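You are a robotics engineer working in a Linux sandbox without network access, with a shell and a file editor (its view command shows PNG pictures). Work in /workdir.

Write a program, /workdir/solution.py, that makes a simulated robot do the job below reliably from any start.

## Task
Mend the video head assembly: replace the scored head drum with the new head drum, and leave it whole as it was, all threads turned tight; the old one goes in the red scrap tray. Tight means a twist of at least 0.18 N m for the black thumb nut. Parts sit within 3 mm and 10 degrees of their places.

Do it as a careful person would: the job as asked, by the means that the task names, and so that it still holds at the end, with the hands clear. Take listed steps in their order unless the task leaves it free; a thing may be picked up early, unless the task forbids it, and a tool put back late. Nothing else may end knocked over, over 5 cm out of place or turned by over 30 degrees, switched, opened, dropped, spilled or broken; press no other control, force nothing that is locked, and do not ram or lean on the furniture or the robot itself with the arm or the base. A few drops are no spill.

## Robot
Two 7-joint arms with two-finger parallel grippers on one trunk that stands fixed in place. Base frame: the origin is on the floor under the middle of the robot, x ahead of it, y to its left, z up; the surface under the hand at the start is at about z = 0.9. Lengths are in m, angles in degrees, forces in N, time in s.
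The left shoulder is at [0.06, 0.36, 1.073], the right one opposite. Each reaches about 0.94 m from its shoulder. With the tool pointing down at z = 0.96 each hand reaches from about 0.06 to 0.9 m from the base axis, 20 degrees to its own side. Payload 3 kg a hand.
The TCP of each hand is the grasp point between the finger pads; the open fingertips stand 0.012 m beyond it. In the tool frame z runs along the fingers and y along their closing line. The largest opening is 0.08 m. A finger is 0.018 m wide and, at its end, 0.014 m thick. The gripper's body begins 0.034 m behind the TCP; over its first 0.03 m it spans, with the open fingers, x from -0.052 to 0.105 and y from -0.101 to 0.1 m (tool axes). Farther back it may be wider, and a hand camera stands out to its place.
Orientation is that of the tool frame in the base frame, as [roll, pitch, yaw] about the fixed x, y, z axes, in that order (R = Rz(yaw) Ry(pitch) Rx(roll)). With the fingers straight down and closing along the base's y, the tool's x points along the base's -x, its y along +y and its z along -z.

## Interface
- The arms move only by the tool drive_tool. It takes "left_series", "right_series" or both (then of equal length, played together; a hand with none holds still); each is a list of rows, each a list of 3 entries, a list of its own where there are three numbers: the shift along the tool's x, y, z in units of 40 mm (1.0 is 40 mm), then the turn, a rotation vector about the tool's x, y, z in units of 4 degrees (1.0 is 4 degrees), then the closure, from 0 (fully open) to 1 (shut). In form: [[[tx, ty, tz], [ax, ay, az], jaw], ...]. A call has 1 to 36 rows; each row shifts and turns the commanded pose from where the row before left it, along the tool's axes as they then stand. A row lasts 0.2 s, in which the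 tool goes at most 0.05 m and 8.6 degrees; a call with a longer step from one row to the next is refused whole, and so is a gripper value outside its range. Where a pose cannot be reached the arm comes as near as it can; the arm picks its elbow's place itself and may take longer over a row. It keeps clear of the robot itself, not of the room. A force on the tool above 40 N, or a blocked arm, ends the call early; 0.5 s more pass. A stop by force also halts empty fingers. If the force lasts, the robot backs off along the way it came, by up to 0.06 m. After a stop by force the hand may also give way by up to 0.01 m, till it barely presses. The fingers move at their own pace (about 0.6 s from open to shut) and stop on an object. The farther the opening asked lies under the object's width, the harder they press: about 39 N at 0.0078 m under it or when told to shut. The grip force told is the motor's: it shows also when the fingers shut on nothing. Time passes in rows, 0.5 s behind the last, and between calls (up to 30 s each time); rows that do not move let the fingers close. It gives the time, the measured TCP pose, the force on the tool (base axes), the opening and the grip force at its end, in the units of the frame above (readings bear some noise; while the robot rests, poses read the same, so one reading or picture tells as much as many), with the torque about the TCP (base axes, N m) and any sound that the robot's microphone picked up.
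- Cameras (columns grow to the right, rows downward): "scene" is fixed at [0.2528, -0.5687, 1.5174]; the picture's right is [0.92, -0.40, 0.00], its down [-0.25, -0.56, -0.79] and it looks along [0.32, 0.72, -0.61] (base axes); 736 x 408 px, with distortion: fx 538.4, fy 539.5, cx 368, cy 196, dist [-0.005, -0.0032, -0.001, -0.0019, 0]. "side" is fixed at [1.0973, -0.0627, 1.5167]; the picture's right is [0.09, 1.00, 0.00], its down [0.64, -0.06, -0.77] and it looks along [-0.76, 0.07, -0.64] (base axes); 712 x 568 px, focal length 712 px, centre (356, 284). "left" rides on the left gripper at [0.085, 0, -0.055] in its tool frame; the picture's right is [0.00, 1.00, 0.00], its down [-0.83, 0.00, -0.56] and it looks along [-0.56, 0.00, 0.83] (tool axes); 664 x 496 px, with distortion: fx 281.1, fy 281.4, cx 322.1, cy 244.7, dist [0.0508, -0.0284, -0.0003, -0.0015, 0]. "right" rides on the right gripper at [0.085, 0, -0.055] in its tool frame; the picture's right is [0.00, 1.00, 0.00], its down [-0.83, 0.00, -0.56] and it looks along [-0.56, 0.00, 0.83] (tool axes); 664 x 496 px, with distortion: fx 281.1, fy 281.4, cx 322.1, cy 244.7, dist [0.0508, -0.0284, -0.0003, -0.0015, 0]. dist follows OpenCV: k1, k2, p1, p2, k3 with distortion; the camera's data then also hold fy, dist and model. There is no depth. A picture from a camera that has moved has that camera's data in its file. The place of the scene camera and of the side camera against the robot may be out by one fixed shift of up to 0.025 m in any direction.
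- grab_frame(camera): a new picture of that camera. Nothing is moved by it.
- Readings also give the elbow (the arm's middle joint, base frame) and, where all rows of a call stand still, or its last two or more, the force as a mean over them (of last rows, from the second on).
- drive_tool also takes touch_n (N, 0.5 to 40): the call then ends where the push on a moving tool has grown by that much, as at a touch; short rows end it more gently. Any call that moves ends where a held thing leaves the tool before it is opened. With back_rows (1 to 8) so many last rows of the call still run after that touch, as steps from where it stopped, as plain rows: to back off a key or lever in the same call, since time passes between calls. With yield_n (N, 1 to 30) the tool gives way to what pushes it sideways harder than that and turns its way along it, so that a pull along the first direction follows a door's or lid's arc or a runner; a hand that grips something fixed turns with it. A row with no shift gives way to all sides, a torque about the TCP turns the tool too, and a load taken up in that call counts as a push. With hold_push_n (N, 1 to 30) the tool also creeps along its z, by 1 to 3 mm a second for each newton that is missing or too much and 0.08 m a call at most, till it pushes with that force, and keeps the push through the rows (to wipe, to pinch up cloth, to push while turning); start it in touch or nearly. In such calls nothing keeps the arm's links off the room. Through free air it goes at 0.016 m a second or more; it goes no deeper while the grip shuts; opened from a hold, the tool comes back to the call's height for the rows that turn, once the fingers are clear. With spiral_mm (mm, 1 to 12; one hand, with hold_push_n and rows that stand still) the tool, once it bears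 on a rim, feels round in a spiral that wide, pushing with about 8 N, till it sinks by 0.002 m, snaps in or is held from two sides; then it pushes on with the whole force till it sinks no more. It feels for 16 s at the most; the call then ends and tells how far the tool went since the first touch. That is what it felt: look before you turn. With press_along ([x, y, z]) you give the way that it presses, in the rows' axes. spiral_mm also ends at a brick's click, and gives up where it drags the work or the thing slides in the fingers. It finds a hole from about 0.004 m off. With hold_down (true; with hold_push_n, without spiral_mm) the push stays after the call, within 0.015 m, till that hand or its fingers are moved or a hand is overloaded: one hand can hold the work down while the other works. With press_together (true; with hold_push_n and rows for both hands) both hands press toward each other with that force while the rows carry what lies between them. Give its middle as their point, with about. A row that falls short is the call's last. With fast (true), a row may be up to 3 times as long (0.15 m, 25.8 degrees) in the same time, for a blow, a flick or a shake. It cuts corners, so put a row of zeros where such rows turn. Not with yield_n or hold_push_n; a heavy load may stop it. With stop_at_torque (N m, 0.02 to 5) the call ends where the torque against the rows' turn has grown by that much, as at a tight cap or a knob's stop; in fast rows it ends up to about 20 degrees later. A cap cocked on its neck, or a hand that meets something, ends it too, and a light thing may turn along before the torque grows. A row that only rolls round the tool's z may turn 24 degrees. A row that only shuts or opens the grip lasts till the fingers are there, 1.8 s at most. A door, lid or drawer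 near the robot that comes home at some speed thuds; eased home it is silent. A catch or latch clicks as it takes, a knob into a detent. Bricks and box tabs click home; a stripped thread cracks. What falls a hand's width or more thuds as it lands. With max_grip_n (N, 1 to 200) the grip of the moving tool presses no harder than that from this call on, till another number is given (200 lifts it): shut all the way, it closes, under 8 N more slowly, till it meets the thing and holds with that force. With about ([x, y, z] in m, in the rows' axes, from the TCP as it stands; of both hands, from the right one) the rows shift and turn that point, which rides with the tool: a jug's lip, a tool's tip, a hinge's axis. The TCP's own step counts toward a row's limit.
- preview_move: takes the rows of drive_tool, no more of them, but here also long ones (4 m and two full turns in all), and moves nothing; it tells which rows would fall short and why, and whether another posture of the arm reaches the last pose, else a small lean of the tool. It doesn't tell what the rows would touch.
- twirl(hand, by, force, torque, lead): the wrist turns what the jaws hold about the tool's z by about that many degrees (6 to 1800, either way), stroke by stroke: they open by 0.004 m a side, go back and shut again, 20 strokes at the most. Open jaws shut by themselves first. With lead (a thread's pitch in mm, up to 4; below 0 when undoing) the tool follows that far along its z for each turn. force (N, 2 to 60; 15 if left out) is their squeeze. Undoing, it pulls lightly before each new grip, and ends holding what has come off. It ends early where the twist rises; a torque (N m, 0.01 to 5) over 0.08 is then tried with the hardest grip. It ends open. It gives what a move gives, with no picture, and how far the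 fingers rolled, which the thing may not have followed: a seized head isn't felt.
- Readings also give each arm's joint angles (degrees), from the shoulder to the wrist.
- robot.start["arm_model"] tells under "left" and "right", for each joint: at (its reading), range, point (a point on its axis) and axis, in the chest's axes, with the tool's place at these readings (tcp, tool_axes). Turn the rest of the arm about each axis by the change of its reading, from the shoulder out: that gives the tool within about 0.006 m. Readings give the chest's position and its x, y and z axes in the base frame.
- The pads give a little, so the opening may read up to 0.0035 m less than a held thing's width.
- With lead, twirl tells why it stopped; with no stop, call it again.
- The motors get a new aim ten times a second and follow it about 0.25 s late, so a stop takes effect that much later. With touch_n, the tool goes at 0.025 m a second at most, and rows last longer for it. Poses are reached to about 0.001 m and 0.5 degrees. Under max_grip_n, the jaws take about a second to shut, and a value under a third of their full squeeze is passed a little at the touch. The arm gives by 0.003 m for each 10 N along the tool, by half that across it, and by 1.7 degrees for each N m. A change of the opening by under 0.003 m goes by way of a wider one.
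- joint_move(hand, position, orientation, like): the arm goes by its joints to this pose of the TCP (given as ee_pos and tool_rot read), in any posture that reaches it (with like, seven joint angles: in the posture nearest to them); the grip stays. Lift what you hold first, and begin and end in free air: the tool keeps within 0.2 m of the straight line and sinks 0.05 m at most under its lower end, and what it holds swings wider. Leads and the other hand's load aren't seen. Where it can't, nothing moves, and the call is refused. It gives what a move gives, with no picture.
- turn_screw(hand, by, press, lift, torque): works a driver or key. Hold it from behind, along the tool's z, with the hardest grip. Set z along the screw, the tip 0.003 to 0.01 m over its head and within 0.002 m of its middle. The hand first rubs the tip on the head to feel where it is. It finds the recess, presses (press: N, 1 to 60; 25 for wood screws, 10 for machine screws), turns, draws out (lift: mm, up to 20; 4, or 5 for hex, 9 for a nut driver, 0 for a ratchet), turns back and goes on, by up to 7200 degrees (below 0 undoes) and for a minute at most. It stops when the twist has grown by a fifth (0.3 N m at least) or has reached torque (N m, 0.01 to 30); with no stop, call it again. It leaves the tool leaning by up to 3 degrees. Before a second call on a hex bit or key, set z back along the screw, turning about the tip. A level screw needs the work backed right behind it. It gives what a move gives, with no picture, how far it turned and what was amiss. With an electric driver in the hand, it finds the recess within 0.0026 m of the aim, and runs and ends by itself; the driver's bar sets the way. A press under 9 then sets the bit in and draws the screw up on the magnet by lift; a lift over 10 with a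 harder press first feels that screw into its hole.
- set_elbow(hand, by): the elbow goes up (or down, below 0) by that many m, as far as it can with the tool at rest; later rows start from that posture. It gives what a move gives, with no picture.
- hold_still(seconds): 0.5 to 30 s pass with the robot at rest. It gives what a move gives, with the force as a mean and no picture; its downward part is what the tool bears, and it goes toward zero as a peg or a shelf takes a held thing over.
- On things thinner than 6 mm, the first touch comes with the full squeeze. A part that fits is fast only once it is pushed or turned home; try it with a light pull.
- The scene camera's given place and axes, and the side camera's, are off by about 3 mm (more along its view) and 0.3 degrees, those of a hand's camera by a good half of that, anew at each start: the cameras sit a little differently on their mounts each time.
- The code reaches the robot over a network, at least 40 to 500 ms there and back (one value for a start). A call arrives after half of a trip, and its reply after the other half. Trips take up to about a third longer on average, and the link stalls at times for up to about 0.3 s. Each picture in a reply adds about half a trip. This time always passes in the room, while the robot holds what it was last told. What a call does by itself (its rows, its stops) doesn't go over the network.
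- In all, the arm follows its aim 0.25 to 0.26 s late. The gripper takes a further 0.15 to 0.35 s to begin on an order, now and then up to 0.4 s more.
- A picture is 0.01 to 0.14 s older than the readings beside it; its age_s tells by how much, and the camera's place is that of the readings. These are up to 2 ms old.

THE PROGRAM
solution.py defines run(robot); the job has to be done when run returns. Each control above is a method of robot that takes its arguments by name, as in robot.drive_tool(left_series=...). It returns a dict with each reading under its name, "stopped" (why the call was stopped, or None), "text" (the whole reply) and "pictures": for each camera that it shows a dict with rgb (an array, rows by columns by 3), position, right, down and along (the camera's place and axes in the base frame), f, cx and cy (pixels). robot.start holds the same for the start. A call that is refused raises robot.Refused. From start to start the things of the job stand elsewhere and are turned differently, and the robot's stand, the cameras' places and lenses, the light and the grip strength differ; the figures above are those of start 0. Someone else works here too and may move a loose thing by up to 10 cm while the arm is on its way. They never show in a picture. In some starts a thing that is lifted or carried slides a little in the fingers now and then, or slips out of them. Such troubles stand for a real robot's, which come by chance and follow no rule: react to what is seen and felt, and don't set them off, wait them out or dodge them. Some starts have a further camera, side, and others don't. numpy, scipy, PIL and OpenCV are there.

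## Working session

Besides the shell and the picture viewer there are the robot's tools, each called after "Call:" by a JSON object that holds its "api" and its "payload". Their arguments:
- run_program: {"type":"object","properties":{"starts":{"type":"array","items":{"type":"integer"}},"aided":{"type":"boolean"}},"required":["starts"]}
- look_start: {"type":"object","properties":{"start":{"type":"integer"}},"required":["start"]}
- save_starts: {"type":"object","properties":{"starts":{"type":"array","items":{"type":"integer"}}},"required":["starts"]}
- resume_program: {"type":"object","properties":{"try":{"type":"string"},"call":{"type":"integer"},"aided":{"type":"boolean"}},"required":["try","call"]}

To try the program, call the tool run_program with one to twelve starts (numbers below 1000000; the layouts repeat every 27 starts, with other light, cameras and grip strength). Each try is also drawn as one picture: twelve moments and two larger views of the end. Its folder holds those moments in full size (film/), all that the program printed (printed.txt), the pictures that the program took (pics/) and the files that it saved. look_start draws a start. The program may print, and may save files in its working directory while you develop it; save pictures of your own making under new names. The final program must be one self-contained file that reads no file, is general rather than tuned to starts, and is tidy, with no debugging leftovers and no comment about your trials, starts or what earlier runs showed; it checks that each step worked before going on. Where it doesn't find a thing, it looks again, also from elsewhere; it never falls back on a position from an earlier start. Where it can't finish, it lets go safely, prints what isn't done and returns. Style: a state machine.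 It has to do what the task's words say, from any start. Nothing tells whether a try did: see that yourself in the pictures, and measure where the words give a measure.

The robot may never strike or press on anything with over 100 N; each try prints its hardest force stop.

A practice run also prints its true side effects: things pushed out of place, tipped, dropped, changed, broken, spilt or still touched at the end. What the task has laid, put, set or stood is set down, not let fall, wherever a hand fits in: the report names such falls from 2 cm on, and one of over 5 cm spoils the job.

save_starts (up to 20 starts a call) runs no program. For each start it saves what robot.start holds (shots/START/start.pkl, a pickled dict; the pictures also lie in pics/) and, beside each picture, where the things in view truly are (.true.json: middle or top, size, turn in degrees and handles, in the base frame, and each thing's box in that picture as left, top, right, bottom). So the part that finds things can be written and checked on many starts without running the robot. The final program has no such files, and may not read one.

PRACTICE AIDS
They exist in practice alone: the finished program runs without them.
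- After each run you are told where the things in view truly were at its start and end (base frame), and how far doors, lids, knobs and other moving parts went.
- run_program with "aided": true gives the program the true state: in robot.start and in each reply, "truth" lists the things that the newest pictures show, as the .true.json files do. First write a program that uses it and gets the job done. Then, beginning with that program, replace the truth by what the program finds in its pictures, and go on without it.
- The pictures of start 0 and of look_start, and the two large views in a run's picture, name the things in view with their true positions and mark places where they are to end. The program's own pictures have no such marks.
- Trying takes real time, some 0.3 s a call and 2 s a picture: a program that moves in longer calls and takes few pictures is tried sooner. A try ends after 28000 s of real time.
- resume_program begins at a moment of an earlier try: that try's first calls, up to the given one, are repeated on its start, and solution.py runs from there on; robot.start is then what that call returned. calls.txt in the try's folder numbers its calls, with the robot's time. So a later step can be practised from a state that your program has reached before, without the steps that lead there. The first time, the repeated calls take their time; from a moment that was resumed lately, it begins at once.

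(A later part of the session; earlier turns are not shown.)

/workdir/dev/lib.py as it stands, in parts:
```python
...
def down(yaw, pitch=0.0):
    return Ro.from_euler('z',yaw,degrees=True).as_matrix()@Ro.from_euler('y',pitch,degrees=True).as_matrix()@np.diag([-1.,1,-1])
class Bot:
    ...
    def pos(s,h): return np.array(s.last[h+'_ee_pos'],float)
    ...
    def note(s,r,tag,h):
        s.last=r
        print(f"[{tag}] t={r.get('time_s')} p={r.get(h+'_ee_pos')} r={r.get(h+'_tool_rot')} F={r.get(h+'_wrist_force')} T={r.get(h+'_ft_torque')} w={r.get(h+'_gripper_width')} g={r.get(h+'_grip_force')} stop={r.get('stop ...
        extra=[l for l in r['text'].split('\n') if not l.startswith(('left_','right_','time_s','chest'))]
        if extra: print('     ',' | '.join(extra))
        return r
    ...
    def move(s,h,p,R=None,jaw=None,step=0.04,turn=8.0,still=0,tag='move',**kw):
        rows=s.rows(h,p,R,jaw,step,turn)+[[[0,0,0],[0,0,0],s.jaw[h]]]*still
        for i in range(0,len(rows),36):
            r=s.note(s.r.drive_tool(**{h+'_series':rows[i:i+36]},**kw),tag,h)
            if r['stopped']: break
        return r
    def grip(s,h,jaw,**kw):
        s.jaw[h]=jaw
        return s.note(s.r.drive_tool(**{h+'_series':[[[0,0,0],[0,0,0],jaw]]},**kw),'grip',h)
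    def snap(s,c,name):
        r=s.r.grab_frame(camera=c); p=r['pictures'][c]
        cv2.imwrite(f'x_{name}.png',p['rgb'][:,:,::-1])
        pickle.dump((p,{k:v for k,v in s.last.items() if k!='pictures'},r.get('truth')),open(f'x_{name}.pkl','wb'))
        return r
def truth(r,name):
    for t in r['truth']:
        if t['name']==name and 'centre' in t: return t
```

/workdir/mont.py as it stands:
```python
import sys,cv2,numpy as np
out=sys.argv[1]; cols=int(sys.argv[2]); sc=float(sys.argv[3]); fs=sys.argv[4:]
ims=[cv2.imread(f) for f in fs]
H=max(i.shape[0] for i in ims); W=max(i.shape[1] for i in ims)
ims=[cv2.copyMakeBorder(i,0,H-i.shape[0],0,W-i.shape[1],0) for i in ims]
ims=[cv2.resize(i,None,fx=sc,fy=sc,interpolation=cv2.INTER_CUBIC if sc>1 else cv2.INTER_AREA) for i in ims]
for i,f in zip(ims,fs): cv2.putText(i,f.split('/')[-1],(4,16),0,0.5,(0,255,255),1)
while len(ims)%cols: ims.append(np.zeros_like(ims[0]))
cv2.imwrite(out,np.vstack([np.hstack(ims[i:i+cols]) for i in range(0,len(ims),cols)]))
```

```bash
cd /workdir; d=runs/004_start0; grep -v "joints allow a turn" $d/printed.txt | head -34 | cut -c1-190;  python3 mont.py v/a.png 3 1 $d/x_c{2,4,5}.png $d/x_p1.png $d/x_n0.png $d/x_ob.png
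```

```text
[move] t=1.9 p=[0.4467, -0.3997, 1.2505] r=[179.8, 0.1, -179.9] F=[-0.1, 0.0, 0.6] T=[-0.04, 0.04, -0.02] w=0.0803 g=0.1 stop=None pics=[]
[move] t=6.0 p=[0.6202, 0.0263, 1.0522] r=[-179.9, -0.1, 65.1] F=[-1.0, 0.0, -0.8] T=[-0.01, 0.0, -0.02] w=0.04 g=0.0 stop=None pics=[]
[fix] t=7.1 p=[0.6211, 0.0265, 1.0506] r=[-180.0, -0.1, 64.7] F=[-0.2, 0.8, 0.7] T=[0.0, 0.0, -0.05] w=0.04 g=0.0 stop=None pics=[]
[move] t=8.8 p=[0.619, 0.0268, 0.9943] r=[179.9, -0.1, 65.2] F=[-0.2, -0.2, 0.2] T=[-0.03, 0.01, 0.0] w=0.04 g=0.0 stop=None pics=[]
[fix] t=9.9 p=[0.6211, 0.0276, 0.9955] r=[179.9, 0.4, 65.2] F=[0.2, -0.1, -0.3] T=[0.0, -0.02, 0.02] w=0.04 g=0.0 stop=None pics=[]
[grip] t=12.3 p=[0.6209, 0.0277, 0.9954] r=[179.9, 0.4, 65.2] F=[-0.3, -0.2, -0.5] T=[0.02, 0.0, 0.0] w=0.0197 g=18.2 stop=None pics=[]
[move] t=14.3 p=[0.621, 0.0277, 0.9954] r=[-179.9, 0.5, 65.1] F=[-6.0, -0.8, -4.9] T=[-0.03, -0.05, -0.03] w=0.0197 g=18.6 stop=None pics=[]
[move] t=16.0 p=[0.6223, 0.0277, 1.001] r=[-179.8, 0.5, 65.1] F=[-7.5, 1.0, -3.6] T=[-0.01, 0.09, 0.01] w=0.0197 g=19.3 stop=None pics=[]
[move] t=17.6 p=[0.6242, 0.0278, 1.0075] r=[179.9, 0.4, 65.2] F=[0.5, 0.2, -0.7] T=[0.0, -0.02, -0.04] w=0.0197 g=18.9 stop=None pics=[]
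[move] t=19.3 p=[0.6236, 0.0284, 1.011] r=[179.9, 0.4, 65.2] F=[0.1, 0.7, -0.6] T=[0.02, 0.01, 0.0] w=0.0197 g=18.8 stop=None pics=[]
[move] t=21.0 p=[0.6237, 0.0284, 1.0145] r=[179.9, 0.4, 65.2] F=[0.6, -0.4, 0.2] T=[0.02, -0.04, -0.01] w=0.0197 g=18.3 stop=None pics=[]
[move] t=22.6 p=[0.6213, 0.0286, 1.049] r=[179.9, -0.1, 64.7] F=[0.1, 0.0, 0.3] T=[0.05, 0.03, -0.02] w=0.0197 g=18.7 stop=None pics=[]
[fix] t=23.6 p=[0.6208, 0.0272, 1.0516] r=[179.9, -0.1, 65.2] F=[1.3, -0.2, -0.1] T=[0.0, 0.01, 0.0] w=0.0197 g=18.6 stop=None pics=[]
{'name': 'orange brush arm', 'centre': [0.611, 0.006, 1.047], 'size': [0.067, 0.02, 0.02], 'yaw': -115.0, 'tilt': 1, 'foot_top_z': [1.037, 1.058]}
[move] t=26.3 p=[0.6601, 0.218, 1.0535] r=[-179.6, 0.2, 65.0] F=[-0.5, 0.0, 0.5] T=[-0.01, 0.01, -0.01] w=0.0197 g=18.2 stop=None pics=[]
[fix] t=27.4 p=[0.6591, 0.2202, 1.0549] r=[179.9, 0.2, 65.0] F=[-1.0, 0.5, -1.0] T=[-0.03, 0.02, -0.03] w=0.0197 g=18.8 stop=None pics=[]
[move] t=29.3 p=[0.6607, 0.2229, 0.9266] r=[-179.9, -0.3, 65.0] F=[-0.1, 0.8, -0.4] T=[-0.01, -0.05, 0.0] w=0.0197 g=18.5 stop=None pics=[]
[fix] t=30.4 p=[0.6611, 0.2193, 0.9244] r=[179.6, 0.1, 65.0] F=[0.2, 0.0, 0.1] T=[0.02, 0.0, 0.02] w=0.0197 g=18.7 stop=None pics=[]
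[move] t=32.2 p=[0.6599, 0.2181, 0.9142] r=[179.7, 0.1, 65.0] F=[0.1, 0.2, -0.5] T=[-0.02, 0.01, -0.03] w=0.0197 g=18.6 stop=stopped in row 6 (left hand): the force on the tool changed by as
[grip] t=33.4 p=[0.6599, 0.2181, 0.9141] r=[179.6, 0.1, 65.0] F=[-0.1, -1.1, 0.1] T=[-0.01, -0.02, 0.0] w=0.0398 g=0.0 stop=None pics=[]
[move] t=34.9 p=[0.6594, 0.22, 0.9623] r=[-179.9, 0.1, 65.0] F=[-0.6, 0.4, 0.8] T=[-0.02, 0.02, 0.01] w=0.0398 g=0.0 stop=None pics=[]
[fix] t=36.0 p=[0.6595, 0.2209, 0.9646] r=[-179.8, -0.4, 65.0] F=[0.6, -0.1, -0.2] T=[0.0, -0.03, 0.0] w=0.0398 g=0.1 stop=None pics=[]
{'name': 'orange brush arm', 'centre': [0.65, 0.196, 0.91], 'size': [0.067, 0.02, 0.02], 'yaw': -115.0, 'tilt': 0, 'foot_top_z': [0.9, 0.92]}
[move] t=38.0 p=[0.6619, 0.2203, 1.0629] r=[-179.9, 0.1, 65.0] F=[-0.2, -0.2, 0.4] T=[0.01, -0.01, 0.02] w=0.0398 g=0.0 stop=None pics=[]
[fix] t=39.0 p=[0.6592, 0.22, 1.0641] r=[-179.9, 0.1, 65.0] F=[-0.3, 0.2, 0.7] T=[-0.01, 0.04, 0.01] w=0.0398 g=0.1 stop=None pics=[]
[move] t=41.1 p=[0.6193, 0.0273, 1.0439] r=[179.8, -0.1, 65.0] F=[-0.4, -0.7, 0.4] T=[0.02, 0.0, -0.01] w=0.0398 g=0.0 stop=None pics=[]
[fix] t=42.2 p=[0.6213, 0.0279, 1.0401] r=[179.8, -0.1, 65.0] F=[0.2, -0.4, -0.3] T=[0.0, 0.0, -0.01] w=0.0398 g=0.1 stop=None pics=[]
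[move] t=45.9 p=[0.6227, 0.0254, 1.0205] r=[-179.9, 0.0, 154.9] F=[0.0, 0.4, -0.2] T=[-0.01, -0.01, 0.02] w=0.0398 g=0.0 stop=None pics=[]
[fix] t=47.0 p=[0.6208, 0.0263, 1.0204] r=[-179.9, 0.0, 154.9] F=[0.0, -0.1, 0.3] T=[0.02, 0.0, 0.0] w=0.0398 g=0.0 stop=None pics=[]
[move] t=48.8 p=[0.597, -0.0173, 1.027] r=[-179.9, 0.0, 154.8] F=[0.3, -0.4, 0.1] T=[0.01, -0.01, 0.0] w=0.0398 g=0.0 stop=None pics=[]
[fix] t=49.8 p=[0.5988, -0.0211, 1.0247] r=[-179.9, -0.4, 155.4] F=[0.4, 0.5, 1.1] T=[0.01, -0.02, -0.02] w=0.0398 g=0.1 stop=None pics=[]
[move] t=52.2 p=[0.583, 0.0102, 1.0235] r=[179.6, 35.4, 154.7] F=[0.7, -0.3, -0.3] T=[-0.02, 0.04, 0.0] w=0.0398 g=0.1 stop=None pics=[]
[fix] t=53.3 p=[0.5812, 0.0098, 1.0273] r=[-179.8, 34.9, 155.0] F=[0.2, 0.7, -0.5] T=[0.0, 0.0, 0.01] w=0.0398 g=0.1 stop=None pics=[]
[move] t=55.6 p=[0.5989, -0.0211, 1.0238] r=[179.9, -0.1, 155.0] F=[0.0, 0.4, -0.2] T=[-0.01, 0.01, 0.01] w=0.0398 g=0.1 stop=None pics=[]
```

View /workdir/v/a.png

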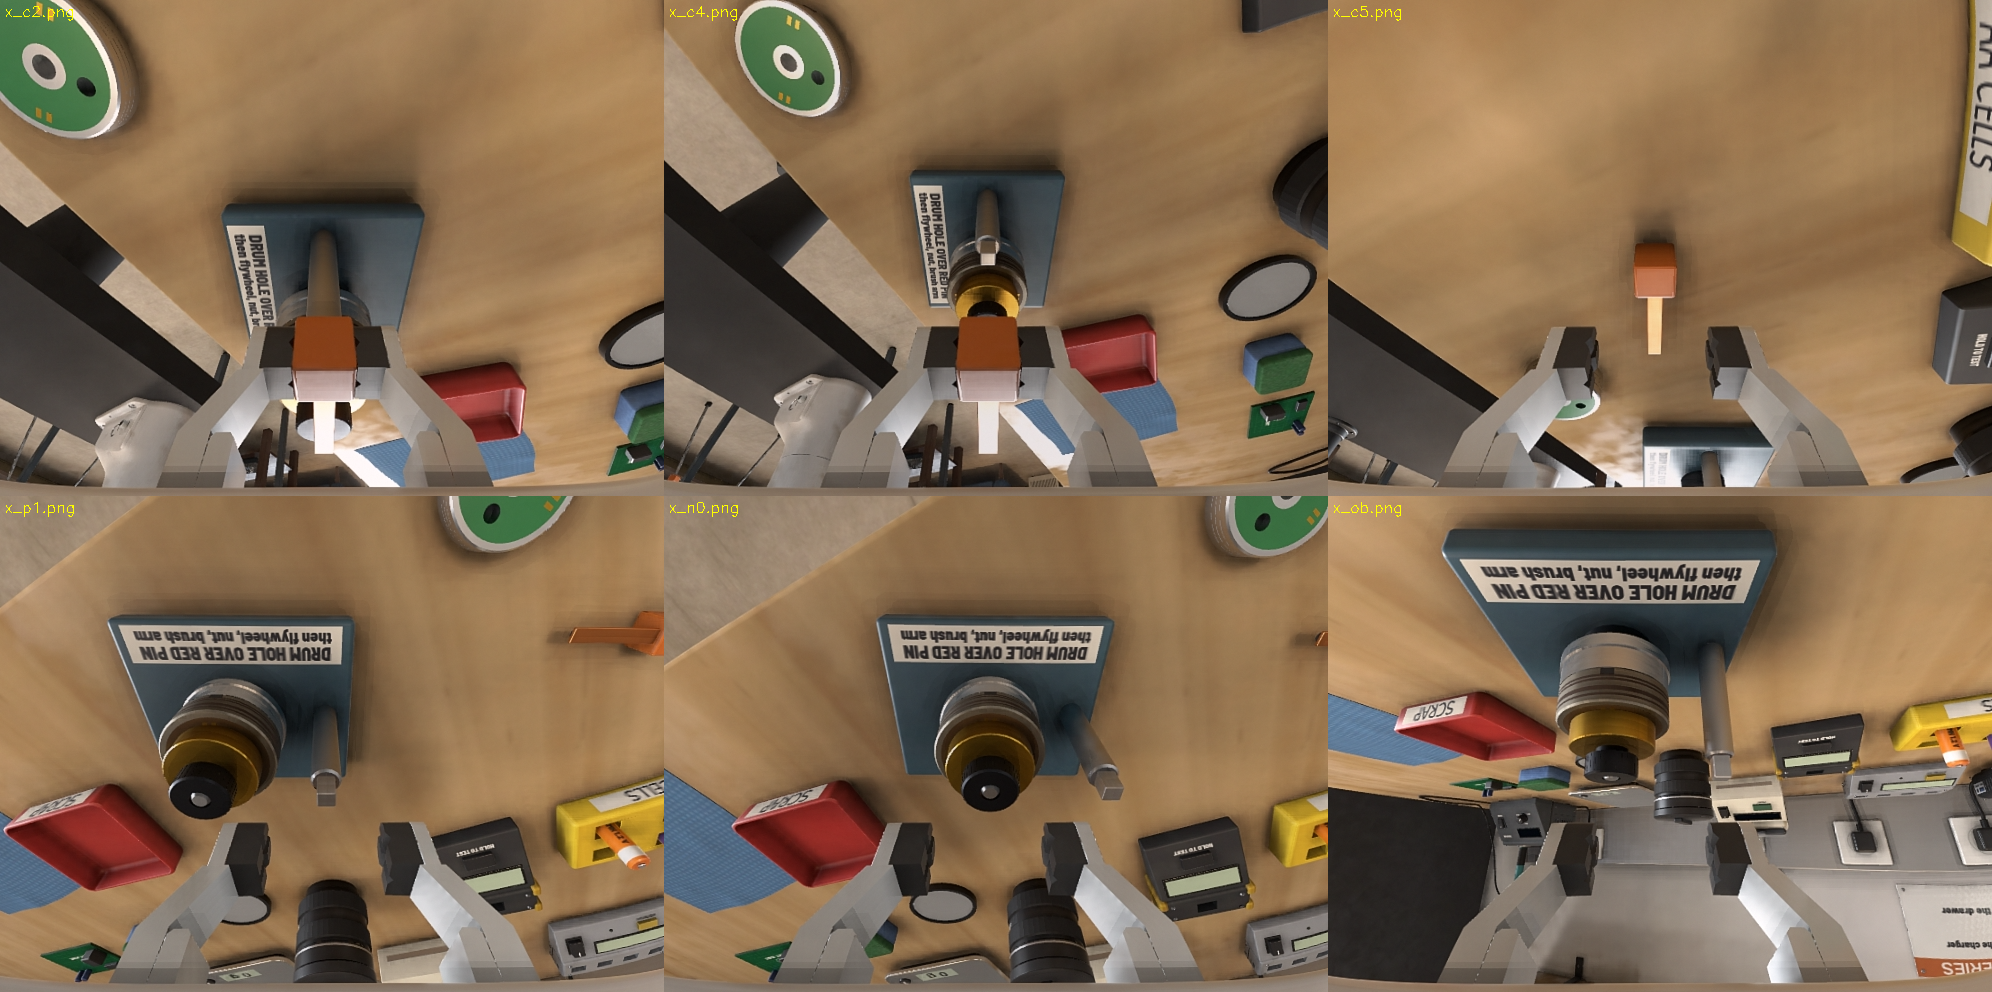

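```bash
cd /workdir; sed -i "s/if not l.startswith(('left_','right_','time_s','chest'))/if not l.startswith(('left_','right_','time_s','chest','left joints allow','right joints allow'))/" dev/lib.py; cat > dev/e3.py <<'E'
def run(robot):
    b=Bot(robot)
    def go(h,p,R=None,jaw=None,**kw):
        b.move(h,p,R,jaw,still=2,**kw)
        b.move(h,p,R,still=1,tag='fix')
    nut=np.array([0.599,-0.02,0.985]); sy=-115
    h='left'; b.jaw[h]=0.5
    R=down(sy+90)
    go(h,nut+[0,0,0.007],R,0.5)
    b.snap(h,'n1')
    for k in range(3):
        r=b.note(robot.twirl(hand=h,by=-720,force=20,lead=-1.0),'twirl',h)
        r=b.snap(h,f't{k}'); print(truth(r,'black thumb nut'),truth(r,'brass flywheel disc'),truth(r,'video head stand'))
        if b.last[h+'_grip_force']>3: break
E
cat dev/lib.py dev/e3.py > solution.py
```

```text
(no output)
```

Call:
{"api": "resume_program", "payload": {"try": "004_start0", "call": 44, "aided": true}}

```text
start 0: the program ran to its end; ended at 256 s after 9 calls; force stops 0; side effects: none; picture: runs/005_start0/film.png
truly, at the start (base frame, m): video head stand middle [0.6, -0.017, 0.946], turned -115.0 degrees; new head drum middle [0.555, 0.146, 0.908], turned -53.0 degrees; brass flywheel disc middle [0.599, -0.02, 0.972], turned -115.0 degrees; black thumb nut middle [0.599, -0.02, 0.985], turned -115.0 degrees; orange brush arm middle [0.611, 0.006, 0.991], turned -115.0 degrees; scored head drum middle [0.599, -0.02, 0.958], turned -115.0 degrees; red scrap tray top [0.657, -0.21, 0.904], turned -96.0 degrees; red scrap tray middle [0.657, -0.21, 0.912], turned -96.0 degrees; rechargeable cell middle [0.813, 0.19, 0.93], turned -90.0 degrees; rechargeable cell middle [0.813, 0.24, 0.93], turned -90.0 degrees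; rechargeable cell middle [0.813, 0.29, 0.93], turned -90.0 degrees; rechargeable cell middle [0.847, 0.24, 0.93], turned -90.0 degrees; cell tester test key middle [0.817, 0.09, 0.921], slid to -0.0 (shut 0.0, open 0.002); lens cloth middle [0.623, -0.372, 0.9]; cell block middle [0.83, 0.24, 0.912], turned -90.0 degrees; rechargeable cell middle [0.847, 0.29, 0.93], turned -90.0 degrees
truly, at the end (base frame, m): video head stand middle [0.601, -0.017, 0.946], turned -115.0 degrees; new head drum middle [0.555, 0.146, 0.908], turned -53.0 degrees; brass flywheel disc middle [0.599, -0.02, 0.972], turned -115.0 degrees; black thumb nut middle [0.599, -0.02, 0.992], turned -115.0 degrees; orange brush arm middle [0.65, 0.196, 0.91], turned -115.0 degrees; scored head drum middle [0.599, -0.02, 0.958], turned -115.0 degrees; red scrap tray top [0.657, -0.21, 0.904], turned -96.0 degrees; red scrap tray middle [0.657, -0.21, 0.912], turned -96.0 degrees; cell tester test key middle [0.817, 0.09, 0.921], slid to -0.0 (shut 0.0, open 0.002); lens cap middle [0.85, -0.07, 0.984], turned 0.0 degrees; camera lens middle [0.85, -0.07, 0.937], turned 0.0 degrees; polarising filter middle [0.82, -0.18, 0.903], turned 0.0 degrees; cell tester middle [0.85, 0.09, 0.918], turned -90.0 degrees; rechargeable cell middle [0.813, 0.19, 0.93], turned -90.0 degrees; rechargeable cell middle [0.813, 0.24, 0.93], turned -90.0 degrees; media drawer middle [0.679, 0.23, 0.775], slid to 0.0 (shut 0.0, open 0.36)
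truly, parts that move: cell tester test key slides from 0 (shut) to 2 (open) mm: -0 at the start, -0 to -0 on the way, -0 at the end; media drawer slides from 0 (shut) to 360 (open) mm: 0 at the start, 0 to 0 on the way, 0 at the end
[move] t=57.3 p=[0.5975, -0.02, 0.9908] r=[-179.7, 0.1, 154.8] F=[0.0, -0.5, 0.1] T=[0.0, 0.02, -0.02] w=0.0398 g=0.0 stop=None pics=[]
[fix] t=58.3 p=[0.6001, -0.0197, 0.9927] r=[179.8, 0.1, 154.8] F=[-0.2, 0.8, 0.7] T=[0.0, 0.0, -0.05] w=0.0398 g=0.0 stop=None pics=[]
[twirl] t=128.8 p=[0.5989, -0.0198, 0.9949] r=[179.8, -0.8, 154.9] F=[0.5, -0.1, 0.3] T=[-0.01, -0.02, 0.02] w=0.0387 g=0.0 stop=None pics=[]
      fingers rolled: -720.0 | strokes: 7
{'name': 'black thumb nut', 'centre': [0.599, -0.02, 0.987], 'size': [0.025, 0.025, 0.014], 'yaw': -115.0, 'tilt': 0, 'foot_top_z': [0.98, 0.994]} {'name': 'brass flywheel disc', 'centre': [0.599, -0.02, 0.972], 'size': [0.041, 0.041, 0.012], 'yaw': -115.0, 'tilt': 0, 'foot_top_z': [0.966, 0.978]} {'name': 'video head stand', 'centre': [0.601, -0.017, 0.946], 'size': [0.13, 0.11, 0.092], 'yaw': -115.0, 'tilt': 0, 'foot_top_z': [0.9, 0.992]}
[twirl] t=192.0 p=[0.5994, -0.0197, 0.9974] r=[-179.4, -1.1, 155.0] F=[-1.4, -0.2, 0.1] T=[0.0, 0.0, -0.03] w=0.0387 g=0.1 stop=None pics=[]
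      fingers rolled: -720.0 | strokes: 6
{'name': 'black thumb nut', 'centre': [0.599, -0.02, 0.99], 'size': [0.025, 0.025, 0.014], 'yaw': -115.0, 'tilt': 0, 'foot_top_z': [0.983, 0.997]} {'name': 'brass flywheel disc', 'centre': [0.599, -0.02, 0.972], 'size': [0.041, 0.041, 0.012], 'yaw': -115.0, 'tilt': 0, 'foot_top_z': [0.966, 0.978]} {'name': 'video head stand', 'centre': [0.601, -0.017, 0.946], 'size': [0.13, 0.11, 0.092], 'yaw': -115.0, 'tilt': 0, 'foot_top_z': [0.9, 0.992]}
[twirl] t=255.6 p=[0.5994, -0.0198, 0.9996] r=[-179.3, -1.1, 155.1] F=[-1.2, 0.3, -0.2] T=[0.01, -0.01, 0.0] w=0.0387 g=0.0 stop=None pics=[]
      fingers rolled: -720.0 | strokes: 6
{'name': 'black thumb nut', 'centre': [0.599, -0.02, 0.992], 'size': [0.025, 0.025, 0.014], 'yaw': -115.0, 'tilt': 0, 'foot_top_z': [0.985, 0.999]} {'name': 'brass flywheel disc', 'centre': [0.599, -0.02, 0.972], 'size': [0.041, 0.041, 0.012], 'yaw': -115.0, 'tilt': 0, 'foot_top_z': [0.966, 0.978]} {'name': 'video head stand', 'centre': [0.601, -0.017, 0.946], 'size': [0.13, 0.11, 0.092], 'yaw': -115.0, 'tilt': 0, 'foot_top_z': [0.9, 0.992]}
```

```bash
cd /workdir; cat > dev/e3.py <<'E'
def run(robot):
    b=Bot(robot)
    def go(h,p,R=None,jaw=None,**kw):
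        b.move(h,p,R,jaw,still=2,**kw)
        b.move(h,p,R,still=1,tag='fix')
    nut=np.array([0.599,-0.02,0.985]); sy=-115
    h='left'; b.jaw[h]=0.5
    R=down(sy+90)
    for k in range(4):
        r=b.note(robot.twirl(hand=h,by=-360,force=20,lead=-1.25),'twirl',h)
        r=b.snap(h,f't{k}'); print(truth(r,'black thumb nut'))
        if b.last[h+'_grip_force']>3: break
E
cat dev/lib.py dev/e3.py > solution.py
```

```text
(no output)
```

Call:
{"api": "resume_program", "payload": {"try": "005_start0", "call": 52, "aided": true}}

```text
start 0: the program ran to its end; ended at 267 s after 2 calls; force stops 0; side effects: vd nut is still touched; picture: runs/006_start0/film.png
truly, at the start (base frame, m): video head stand middle [0.6, -0.017, 0.946], turned -115.0 degrees; new head drum middle [0.555, 0.146, 0.908], turned -53.0 degrees; brass flywheel disc middle [0.599, -0.02, 0.972], turned -115.0 degrees; black thumb nut middle [0.599, -0.02, 0.985], turned -115.0 degrees; orange brush arm middle [0.611, 0.006, 0.991], turned -115.0 degrees; scored head drum middle [0.599, -0.02, 0.958], turned -115.0 degrees; red scrap tray top [0.657, -0.21, 0.904], turned -96.0 degrees; red scrap tray middle [0.657, -0.21, 0.912], turned -96.0 degrees; rechargeable cell middle [0.813, 0.19, 0.93], turned -90.0 degrees; rechargeable cell middle [0.813, 0.24, 0.93], turned -90.0 degrees; rechargeable cell middle [0.813, 0.29, 0.93], turned -90.0 degrees; rechargeable cell middle [0.847, 0.24, 0.93], turned -90.0 degrees; cell tester test key middle [0.817, 0.09, 0.921], slid to -0.0 (shut 0.0, open 0.002); lens cloth middle [0.623, -0.372, 0.9]; cell block middle [0.83, 0.24, 0.912], turned -90.0 degrees; rechargeable cell middle [0.847, 0.29, 0.93], turned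 -90.0 degrees
truly, at the end (base frame, m): video head stand middle [0.601, -0.017, 0.946], turned -115.0 degrees; new head drum middle [0.555, 0.146, 0.908], turned -53.0 degrees; brass flywheel disc middle [0.599, -0.02, 0.972], turned -115.0 degrees; black thumb nut middle [0.599, -0.019, 0.997], turned 156.0 degrees; orange brush arm middle [0.65, 0.196, 0.91], turned -115.0 degrees; scored head drum middle [0.599, -0.02, 0.958], turned -115.0 degrees; red scrap tray top [0.657, -0.21, 0.904], turned -96.0 degrees; red scrap tray middle [0.657, -0.21, 0.912], turned -96.0 degrees; lens cap middle [0.85, -0.07, 0.984], turned 0.0 degrees; cell tester test key middle [0.817, 0.09, 0.921], slid to -0.0 (shut 0.0, open 0.002); camera lens middle [0.85, -0.07, 0.937], turned 0.0 degrees; polarising filter middle [0.82, -0.18, 0.903], turned 0.0 degrees; cell tester middle [0.85, 0.09, 0.918], turned -90.0 degrees; rechargeable cell middle [0.813, 0.19, 0.93], turned -90.0 degrees; rechargeable cell middle [0.813, 0.24, 0.93], turned -90.0 degrees; media drawer middle [0.679, 0.23, 0.775], slid to 0.0 (shut 0.0, open 0.36)
truly, parts that move: cell tester test key slides from 0 (shut) to 2 (open) mm: -0 at the start, -0 to -0 on the way, -0 at the end; media drawer slides from 0 (shut) to 360 (open) mm: 0 at the start, 0 to 0 on the way, 0 at the end
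[twirl] t=266.3 p=[0.5992, -0.0197, 1.0046] r=[179.2, -1.3, -114.3] F=[-0.4, 0.5, -0.8] T=[0.0, 0.01, -0.01] w=0.0246 g=18.3 stop=it has come off its thread and is still held pics=[]
      fingers rolled: -270.0 | strokes: 3 | stopped: it has come off its thread and is still held
{'name': 'black thumb nut', 'centre': [0.599, -0.019, 0.997], 'size': [0.025, 0.025, 0.014], 'yaw': 156.0, 'tilt': 3, 'foot_top_z': [0.989, 1.005]}
```

```bash
cd /workdir; tail -12 runs/005_start0/calls.txt; ls runs
```

```text
42 52.7 s grab_frame
43 54.9 s drive_tool
44 56.0 s drive_tool
45 57.3 s drive_tool
46 58.3 s drive_tool
47 58.5 s grab_frame
48 128.8 s twirl
49 129.0 s grab_frame
50 192.0 s twirl
51 192.2 s grab_frame
52 255.6 s twirl
53 255.8 s grab_frame
003_start0
004_start0
005_start0
006_start0
```

```bash
cd /workdir; cat > dev/e3.py <<'E'
def run(robot):
    b=Bot(robot)
    def go(h,p,R=None,jaw=None,**kw):
        b.move(h,p,R,jaw,still=2,**kw)
        b.move(h,p,R,still=1,tag='fix')
    nut=np.array([0.599,-0.02,0.985]); sy=-115
    h='left'; b.jaw[h]=1.0
    b.move(h,b.pos(h)+[0,0,0.01],step=0.003)
    r=b.snap(h,'a0'); print(truth(r,'black thumb nut'))
    R=down(sy+90)
    go(h,nut+[0,0,0.06],R)
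    r=b.snap(h,'a1'); print(truth(r,'black thumb nut'))
    def put(P,jaw,tag):
        go(h,[P[0],P[1],1.05],R)
        go(h,P+[0,0,0.01],R)
        b.move(h,P+[0,0,-0.006],step=0.003,touch_n=3)
        b.grip(h,jaw)
        go(h,P+[0,0,0.035],R)
        r=b.snap(h,tag); print([ (t['name'],t['centre'],t['yaw'],t['tilt']) for t in r['truth'] if 'tilt' in t and 'cell' not in t['name']])
        go(h,[P[0],P[1],1.05],R)
    put(np.array([0.69,0.12,0.915]),0.45,'a2')
    go(h,nut+[0,0,0.04],R,0.2)
    b.snap(h,'f0')
    go(h,[nut[0],nut[1],0.980],R)
    b.grip(h,1.0,max_grip_n=20)
    b.snap(h,'f1')
    for k in range(3):
        b.move(h,b.pos(h)+[0,0,0.01],step=0.002)
    go(h,nut+[0,0,0.06],R)
    b.snap(h,'f2')
    put(np.array([0.62,0.29,0.914]),0.2,'f3')
    R=down(sy+90)
    go(h,nut+[0,0,0.04],R,0.0)
    b.snap(h,'d0')
    R=down(sy+180)
    go(h,nut+[0,0,0.04],R,0.0)
    b.snap(h,'d1')
    go(h,[nut[0],nut[1],0.965],R)
    b.grip(h,1.0,max_grip_n=25)
    b.snap(h,'d2')
    for k in range(5):
        b.move(h,b.pos(h)+[0,0,0.01],step=0.002)
    go(h,nut+[0,0,0.06],R)
    b.snap(h,'d3')
    R=down(0)
    go(h,nut+[0,0,0.06],R)
    put(np.array([0.657,-0.21,0.920]),0.1,'d4')
    for k,y in enumerate([-25,-115,65]):
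        R=down(y)
        go(h,nut+[0,0,0.03],R,0.0)
        b.snap(h,f's{k}')
    R=down(sy+90,-35)
    go(h,nut+[0,0,0.05],R)
    go(h,nut+R@np.array([0.0,0.0,-0.02])+[0,0,0.005],R)
    b.snap(h,'ob')
    R=down(sy+90)
    go(h,nut+[0,0,0.05],R)
E
cat dev/lib.py dev/e3.py > solution.py
```

```text
(no output)
```

Call:
{"api": "resume_program", "payload": {"try": "006_start0", "call": 53, "aided": true}}

```text
start 0: the program ran to its end; ended at 387 s after 87 calls; force stops 2, the hardest at 40 N; side effects: none; picture: runs/007_start0/film.png
truly, at the start (base frame, m): video head stand middle [0.6, -0.017, 0.946], turned -115.0 degrees; new head drum middle [0.555, 0.146, 0.908], turned -53.0 degrees; brass flywheel disc middle [0.599, -0.02, 0.972], turned -115.0 degrees; black thumb nut middle [0.599, -0.02, 0.985], turned -115.0 degrees; orange brush arm middle [0.611, 0.006, 0.991], turned -115.0 degrees; scored head drum middle [0.599, -0.02, 0.958], turned -115.0 degrees; red scrap tray top [0.657, -0.21, 0.904], turned -96.0 degrees; red scrap tray middle [0.657, -0.21, 0.912], turned -96.0 degrees; rechargeable cell middle [0.813, 0.19, 0.93], turned -90.0 degrees; rechargeable cell middle [0.813, 0.24, 0.93], turned -90.0 degrees; rechargeable cell middle [0.813, 0.29, 0.93], turned -90.0 degrees; rechargeable cell middle [0.847, 0.24, 0.93], turned -90.0 degrees; cell tester test key middle [0.817, 0.09, 0.921], slid to -0.0 (shut 0.0, open 0.002); lens cloth middle [0.623, -0.372, 0.9]; cell block middle [0.83, 0.24, 0.912], turned -90.0 degrees; rechargeable cell middle [0.847, 0.29, 0.93], turned -90.0 degrees
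truly, at the end (base frame, m): video head stand middle [0.6, -0.016, 0.946], turned -116.0 degrees; new head drum middle [0.555, 0.146, 0.908], turned -53.0 degrees; brass flywheel disc middle [0.642, -0.24, 0.91], turned 178.0 degrees; black thumb nut middle [0.69, 0.121, 0.907], turned 66.0 degrees; orange brush arm middle [0.65, 0.196, 0.91], turned -115.0 degrees; scored head drum middle [0.648, -0.193, 0.922], turned 175.0 degrees; red scrap tray top [0.657, -0.215, 0.904], turned -95.0 degrees; red scrap tray middle [0.657, -0.215, 0.912], turned -95.0 degrees; lens cap middle [0.85, -0.07, 0.984], turned 0.0 degrees; cell tester test key middle [0.817, 0.09, 0.921], slid to -0.0 (shut 0.0, open 0.002); camera lens middle [0.85, -0.07, 0.937], turned 0.0 degrees; polarising filter middle [0.82, -0.18, 0.903], turned 0.0 degrees; cell tester middle [0.85, 0.09, 0.918], turned -90.0 degrees; rechargeable cell middle [0.813, 0.19, 0.93], turned -90.0 degrees; rechargeable cell middle [0.813, 0.24, 0.93], turned -90.0 degrees; media drawer middle [0.679, 0.23, 0.775], slid to 0.0 (shut 0.0, open 0.36)
truly, parts that move: cell tester test key slides from 0 (shut) to 2 (open) mm: -0 at the start, -0 to -0 on the way, -0 at the end; media drawer slides from 0 (shut) to 360 (open) mm: 0 at the start, 0 to 0 on the way, 0 at the end; battery charger power switch turns from -7 (shut) to 7 (open) degrees: -7 at the start, -7 to -7 on the way, -7 at the end; tape drawer slides from 0 (shut) to 360 (open) mm: 0 at the start, 0 to 0 on the way, 0 at the end
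 N
[fix] t=361.4 p=[0.6449, -0.1812, 0.9913] r=[-179.9, 0.1, 179.8] F=[0.3, 0.5, -0.6] T=[-0.02, -0.02, -0.01] w=0.0721 g=0.0 stop=None pics=[]
      left hand out of reach, approached as far as the arm can: row 1 (row 1: the arm is stretched; short by 0.035 m and 0.0 degrees) | stops so far: 2, the hardest at 40 N
[move] t=363.8 p=[0.5957, -0.0216, 1.0147] r=[-179.9, -0.2, 155.4] F=[0.2, -0.1, -0.7] T=[-0.02, 0.01, 0.0] w=0.0799 g=0.0 stop=None pics=[]
      stops so far: 2, the hardest at 40 N
[fix] t=364.8 p=[0.6002, -0.019, 1.0143] r=[-179.9, 0.2, 154.9] F=[-0.3, -0.1, 0.1] T=[-0.03, -0.01, 0.02] w=0.0799 g=0.1 stop=None pics=[]
      stops so far: 2, the hardest at 40 N
[move] t=368.6 p=[0.5998, -0.0206, 1.0153] r=[180.0, -0.2, 64.8] F=[0.0, 0.0, 0.2] T=[-0.01, 0.02, 0.01] w=0.0799 g=0.0 stop=None pics=[]
      stops so far: 2, the hardest at 40 N
[fix] t=369.7 p=[0.5992, -0.0202, 1.0154] r=[180.0, -0.2, 65.3] F=[0.0, 0.3, 0.0] T=[0.02, 0.0, 0.0] w=0.0799 g=0.0 stop=None pics=[]
      stops so far: 2, the hardest at 40 N
[move] t=375.6 p=[0.5993, -0.0205, 1.0157] r=[-179.8, -0.4, -115.2] F=[-0.8, -0.5, -0.6] T=[0.02, 0.01, -0.04] w=0.0799 g=0.0 stop=None pics=[]
      stops so far: 2, the hardest at 40 N
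[fix] t=376.7 p=[0.5997, -0.0197, 1.0158] r=[179.7, 0.1, -114.8] F=[0.2, -0.8, 0.4] T=[0.02, -0.06, -0.03] w=0.0799 g=0.0 stop=None pics=[]
      stops so far: 2, the hardest at 40 N
[move] t=380.5 p=[0.5978, -0.0197, 1.0348] r=[179.7, 35.3, 154.9] F=[0.2, 0.4, -0.5] T=[-0.01, 0.01, 0.0] w=0.0799 g=0.1 stop=None pics=[]
      stops so far: 2, the hardest at 40 N
[fix] t=381.5 p=[0.5993, -0.02, 1.0351] r=[-179.6, 34.8, 154.8] F=[-0.2, -0.1, -0.1] T=[0.04, 0.02, 0.01] w=0.0799 g=0.1 stop=None pics=[]
      stops so far: 2, the hardest at 40 N
[move] t=382.8 p=[0.588, -0.0154, 1.0058] r=[179.8, 34.8, 154.9] F=[0.4, 0.1, 0.2] T=[0.0, 0.0, 0.01] w=0.0799 g=0.0 stop=None pics=[]
      stops so far: 2, the hardest at 40 N
[fix] t=383.9 p=[0.5897, -0.0145, 1.0055] r=[179.7, 35.2, 154.9] F=[0.1, -0.5, -0.2] T=[0.03, 0.02, -0.02] w=0.0799 g=0.0 stop=None pics=[]
      stops so far: 2, the hardest at 40 N
[move] t=386.2 p=[0.5988, -0.0204, 1.0354] r=[-179.7, 0.0, 155.1] F=[0.2, -0.7, 0.8] T=[-0.02, 0.01, 0.0] w=0.0799 g=0.1 stop=None pics=[]
      stops so far: 2, the hardest at 40 N
[fix] t=387.3 p=[0.5985, -0.0206, 1.0345] r=[179.8, 0.1, 155.1] F=[0.1, -0.6, -0.4] T=[0.0, 0.02, -0.01] w=0.0799 g=0.0 stop=None pics=[]
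      stops so far: 2, the hardest at 40 N
```

```bash
cd /workdir; d=runs/007_start0; grep -v "stops so far" $d/printed.txt | grep -v '^\[fix' | head -52 | cut -c1-170;  python3 mont.py v/a.png 3 1 $d/x_a1.png $d/x_f{0,1,2,3}.png $d/x_d{0,3}.png $d/x_s0.png $d/x_ob.png
```

```text
[move] t=267.7 p=[0.5993, -0.021, 1.0164] r=[179.6, -1.3, -114.4] F=[-0.1, 0.6, -0.7] T=[0.0, -0.02, 0.01] w=0.0247 g=18.7 stop=None pics=[]
{'name': 'black thumb nut', 'centre': [0.599, -0.021, 1.009], 'size': [0.025, 0.025, 0.014], 'yaw': 156.0, 'tilt': 3, 'foot_top_z': [1.001, 1.017]}
[move] t=271.5 p=[0.5994, -0.0188, 1.0446] r=[-179.9, 0.0, 155.5] F=[-0.7, 0.9, 0.0] T=[0.0, 0.0, -0.05] w=0.0247 g=18.5 stop=None pics=[]
{'name': 'black thumb nut', 'centre': [0.599, -0.02, 1.037], 'size': [0.025, 0.025, 0.014], 'yaw': 65.0, 'tilt': 2, 'foot_top_z': [1.029, 1.044]}
[move] t=274.9 p=[0.6888, 0.1183, 1.0512] r=[179.9, 0.0, 155.3] F=[0.2, -0.1, -0.7] T=[0.01, -0.01, -0.01] w=0.0247 g=18.4 stop=None pics=[]
[move] t=277.9 p=[0.6901, 0.1219, 0.9224] r=[179.9, 0.1, 154.8] F=[-0.2, -0.1, -0.1] T=[-0.05, -0.01, 0.0] w=0.0247 g=18.9 stop=None pics=[]
[move] t=280.9 p=[0.6901, 0.1205, 0.9146] r=[179.9, 0.1, 155.3] F=[-1.2, 0.1, -0.3] T=[-0.02, 0.02, 0.01] w=0.0247 g=18.1 stop=stopped in row 6 (left hand): the force on 
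      stopped in row 6 (left hand): the force on the tool changed by as much as was asked; the commanded pose now lies on the row's line, as far along as the tool got
[grip] t=282.0 p=[0.6901, 0.1205, 0.9146] r=[179.9, 0.0, 155.3] F=[0.3, -0.1, 0.3] T=[0.0, 0.03, 0.0] w=0.0438 g=0.2 stop=None pics=[]
[move] t=283.2 p=[0.69, 0.1199, 0.9502] r=[-179.8, -0.1, 154.9] F=[0.2, 0.3, -0.7] T=[0.01, -0.02, -0.03] w=0.0438 g=0.0 stop=None pics=[]
[('video head stand', [0.601, -0.017, 0.946], -115.0, 0), ('new head drum', [0.555, 0.146, 0.908], -53.0, 0), ('brass flywheel disc', [0.599, -0.02, 0.972], -115.0, 0), (
[move] t=286.3 p=[0.6908, 0.1188, 1.0486] r=[179.7, 0.1, 154.9] F=[0.4, 0.0, 0.0] T=[-0.02, -0.01, -0.04] w=0.0438 g=0.0 stop=None pics=[]
[move] t=289.4 p=[0.5997, -0.0213, 1.0274] r=[-179.8, 0.1, 154.9] F=[0.2, 0.5, -0.4] T=[0.02, 0.05, 0.0] w=0.0639 g=0.1 stop=None pics=[]
[move] t=292.0 p=[0.5999, -0.0182, 0.9933] r=[179.6, -0.3, 154.9] F=[-1.8, -0.2, 2.8] T=[0.08, -0.09, 0.04] w=0.0638 g=0.1 stop=stopped in row 3 (left hand): the force on
[grip] t=296.4 p=[0.6005, -0.0175, 0.9902] r=[180.0, 0.1, 154.9] F=[0.2, -0.4, 1.1] T=[0.03, 0.01, -0.02] w=0.0187 g=0.0 stop=stopped in row 1 (left hand): the force on t
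[move] t=299.0 p=[0.5991, -0.0184, 0.9938] r=[-179.9, -0.2, 154.7] F=[-0.4, -4.4, -7.5] T=[0.05, -0.07, -0.01] w=0.0074 g=19.0 stop=None pics=[]
[move] t=301.3 p=[0.6023, -0.0186, 1.0113] r=[179.9, 0.4, 154.8] F=[0.3, -0.5, -1.1] T=[-0.05, 0.0, 0.01] w=0.0 g=30.3 stop=stopped in row 6 (left hand): the held thing l
[move] t=303.2 p=[0.6022, -0.0181, 1.0216] r=[179.9, 0.4, 154.8] F=[0.1, 0.5, 0.2] T=[0.02, -0.04, 0.01] w=0.0 g=30.3 stop=None pics=[]
[move] t=304.5 p=[0.5979, -0.0208, 1.0454] r=[179.9, -0.1, 154.8] F=[-0.5, -1.0, -0.3] T=[0.01, 0.01, 0.02] w=0.0 g=30.5 stop=None pics=[]
[move] t=308.5 p=[0.619, 0.2929, 1.0501] r=[-179.8, 0.0, 155.1] F=[-0.8, -0.1, 0.4] T=[0.01, 0.01, 0.0] w=0.0 g=30.5 stop=None pics=[]
[move] t=311.4 p=[0.6182, 0.2872, 0.9238] r=[179.7, -0.1, 154.7] F=[-0.8, 0.5, 1.1] T=[-0.01, -0.02, 0.02] w=0.0 g=29.8 stop=None pics=[]
[move] t=314.4 p=[0.6228, 0.2907, 0.9124] r=[-179.8, -0.1, 155.1] F=[0.2, 1.2, 0.3] T=[0.0, -0.01, 0.03] w=0.0 g=30.7 stop=stopped in row 6 (left hand): the force on the 
[grip] t=315.8 p=[0.6226, 0.2908, 0.9125] r=[-179.8, -0.1, 155.2] F=[0.3, 0.7, 0.5] T=[0.01, -0.02, -0.02] w=0.0634 g=0.0 stop=None pics=[]
[move] t=317.1 p=[0.6173, 0.2906, 0.9507] r=[179.8, 0.3, 154.7] F=[-0.3, 0.2, 0.5] T=[0.01, 0.02, 0.02] w=0.0634 g=0.0 stop=None pics=[]
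[('video head stand', [0.6, -0.016, 0.946], -116.0, 0), ('new head drum', [0.555, 0.146, 0.908], -53.0, 0), ('brass flywheel disc', [0.599, -0.018, 0.972], -116.0, 0), ('
[move] t=320.1 p=[0.6188, 0.2912, 1.0502] r=[179.8, 0.2, 155.2] F=[0.1, -0.3, 0.2] T=[-0.01, 0.01, 0.0] w=0.0634 g=0.1 stop=None pics=[]
[move] t=323.9 p=[0.6, -0.0229, 1.026] r=[-179.9, -0.1, 154.9] F=[0.7, -0.3, 0.2] T=[0.0, 0.05, 0.01] w=0.0801 g=0.1 stop=None pics=[]
[move] t=328.7 p=[0.6003, -0.0194, 1.0263] r=[-179.9, -0.2, -114.7] F=[0.2, 0.1, -0.2] T=[-0.05, 0.02, -0.04] w=0.0801 g=0.2 stop=None pics=[]
[move] t=331.5 p=[0.5972, -0.0222, 0.9636] r=[179.7, -0.2, -114.7] F=[-0.3, -0.9, -0.5] T=[0.0, -0.01, 0.05] w=0.0801 g=0.0 stop=None pics=[]
[grip] t=334.5 p=[0.5987, -0.0191, 0.9647] r=[179.9, 0.3, -115.2] F=[-4.2, 2.0, 0.7] T=[-0.01, -0.03, 0.0] w=0.054 g=23.3 stop=None pics=[]
[move] t=336.6 p=[0.5989, -0.0189, 0.9744] r=[179.8, 0.3, -115.3] F=[-3.0, 0.2, -3.5] T=[-0.05, 0.05, 0.0] w=0.054 g=22.9 stop=None pics=[]
[move] t=338.5 p=[0.5988, -0.0185, 0.9846] r=[179.9, 0.2, -115.3] F=[-1.7, -2.0, -3.3] T=[-0.03, -0.01, 0.02] w=0.054 g=23.5 stop=None pics=[]
[move] t=340.4 p=[0.5985, -0.0182, 0.9948] r=[179.9, 0.3, -115.3] F=[-0.3, -3.3, -3.6] T=[-0.01, -0.01, -0.01] w=0.054 g=23.7 stop=None pics=[]
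[move] t=342.1 p=[0.5991, -0.0186, 1.0051] r=[179.8, 0.2, -115.3] F=[-3.2, -2.0, -4.2] T=[-0.03, 0.04, -0.04] w=0.054 g=23.1 stop=None pics=[]
[move] t=343.9 p=[0.5999, -0.0179, 1.0159] r=[179.9, 0.3, -115.2] F=[0.4, -0.3, -3.1] T=[0.02, -0.02, 0.0] w=0.054 g=23.4 stop=None pics=[]
[move] t=345.2 p=[0.5981, -0.0201, 1.0452] r=[-179.9, -0.2, -114.9] F=[0.3, 0.5, -2.0] T=[0.02, -0.01, 0.01] w=0.054 g=23.3 stop=None pics=[]
[move] t=349.4 p=[0.5988, -0.0213, 1.0437] r=[179.9, 0.2, -179.8] F=[0.5, -0.2, -2.3] T=[0.0, -0.04, 0.03] w=0.054 g=22.7 stop=None pics=[]
[move] t=352.3 p=[0.6452, -0.162, 1.0491] r=[-179.9, 0.1, 179.8] F=[-1.4, 0.6, -1.3] T=[-0.01, -0.01, -0.01] w=0.054 g=23.1 stop=None pics=[]
[move] t=354.2 p=[0.6451, -0.1764, 1.0083] r=[-179.8, 0.1, 179.8] F=[1.0, -0.2, -2.9] T=[-0.03, 0.03, 0.03] w=0.054 g=23.2 stop=None pics=[]
[move] t=356.4 p=[0.6455, -0.1798, 0.9934] r=[-179.9, 0.0, 179.8] F=[-0.4, 0.0, -2.5] T=[-0.01, 0.02, -0.04] w=0.054 g=22.9 stop=None pics=[]
[grip] t=357.6 p=[0.6455, -0.1797, 0.9936] r=[-179.9, 0.1, 179.8] F=[-0.3, 0.2, -0.2] T=[-0.01, -0.03, -0.01] w=0.0721 g=0.0 stop=None pics=[]
[move] t=358.5 p=[0.6453, -0.18, 0.9926] r=[-179.9, 0.0, 179.8] F=[0.6, 0.2, 0.6] T=[-0.04, 0.0, 0.02] w=0.0721 g=0.1 stop=None pics=[]
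[('video head stand', [0.6, -0.016, 0.946], -116.0, 0), ('new head drum', [0.555, 0.146, 0.908], -53.0, 0), ('brass flywheel disc', [0.642, -0.24, 0.91], 178.0, 0), ('bla
[move] t=360.5 p=[0.6448, -0.1812, 0.9905] r=[-179.9, 0.1, 179.8] F=[-0.3, 0.1, -0.2] T=[0.03, 0.02, 0.02] w=0.0721 g=0.0 stop=None pics=[]
[move] t=363.8 p=[0.5957, -0.0216, 1.0147] r=[-179.9, -0.2, 155.4] F=[0.2, -0.1, -0.7] T=[-0.02, 0.01, 0.0] w=0.0799 g=0.0 stop=None pics=[]
[move] t=368.6 p=[0.5998, -0.0206, 1.0153] r=[180.0, -0.2, 64.8] F=[0.0, 0.0, 0.2] T=[-0.01, 0.02, 0.01] w=0.0799 g=0.0 stop=None pics=[]
[move] t=375.6 p=[0.5993, -0.0205, 1.0157] r=[-179.8, -0.4, -115.2] F=[-0.8, -0.5, -0.6] T=[0.02, 0.01, -0.04] w=0.0799 g=0.0 stop=None pics=[]
[move] t=380.5 p=[0.5978, -0.0197, 1.0348] r=[179.7, 35.3, 154.9] F=[0.2, 0.4, -0.5] T=[-0.01, 0.01, 0.0] w=0.0799 g=0.1 stop=None pics=[]
[move] t=382.8 p=[0.588, -0.0154, 1.0058] r=[179.8, 34.8, 154.9] F=[0.4, 0.1, 0.2] T=[0.0, 0.0, 0.01] w=0.0799 g=0.0 stop=None pics=[]
[move] t=386.2 p=[0.5988, -0.0204, 1.0354] r=[-179.7, 0.0, 155.1] F=[0.2, -0.7, 0.8] T=[-0.02, 0.01, 0.0] w=0.0799 g=0.1 stop=None pics=[]
```

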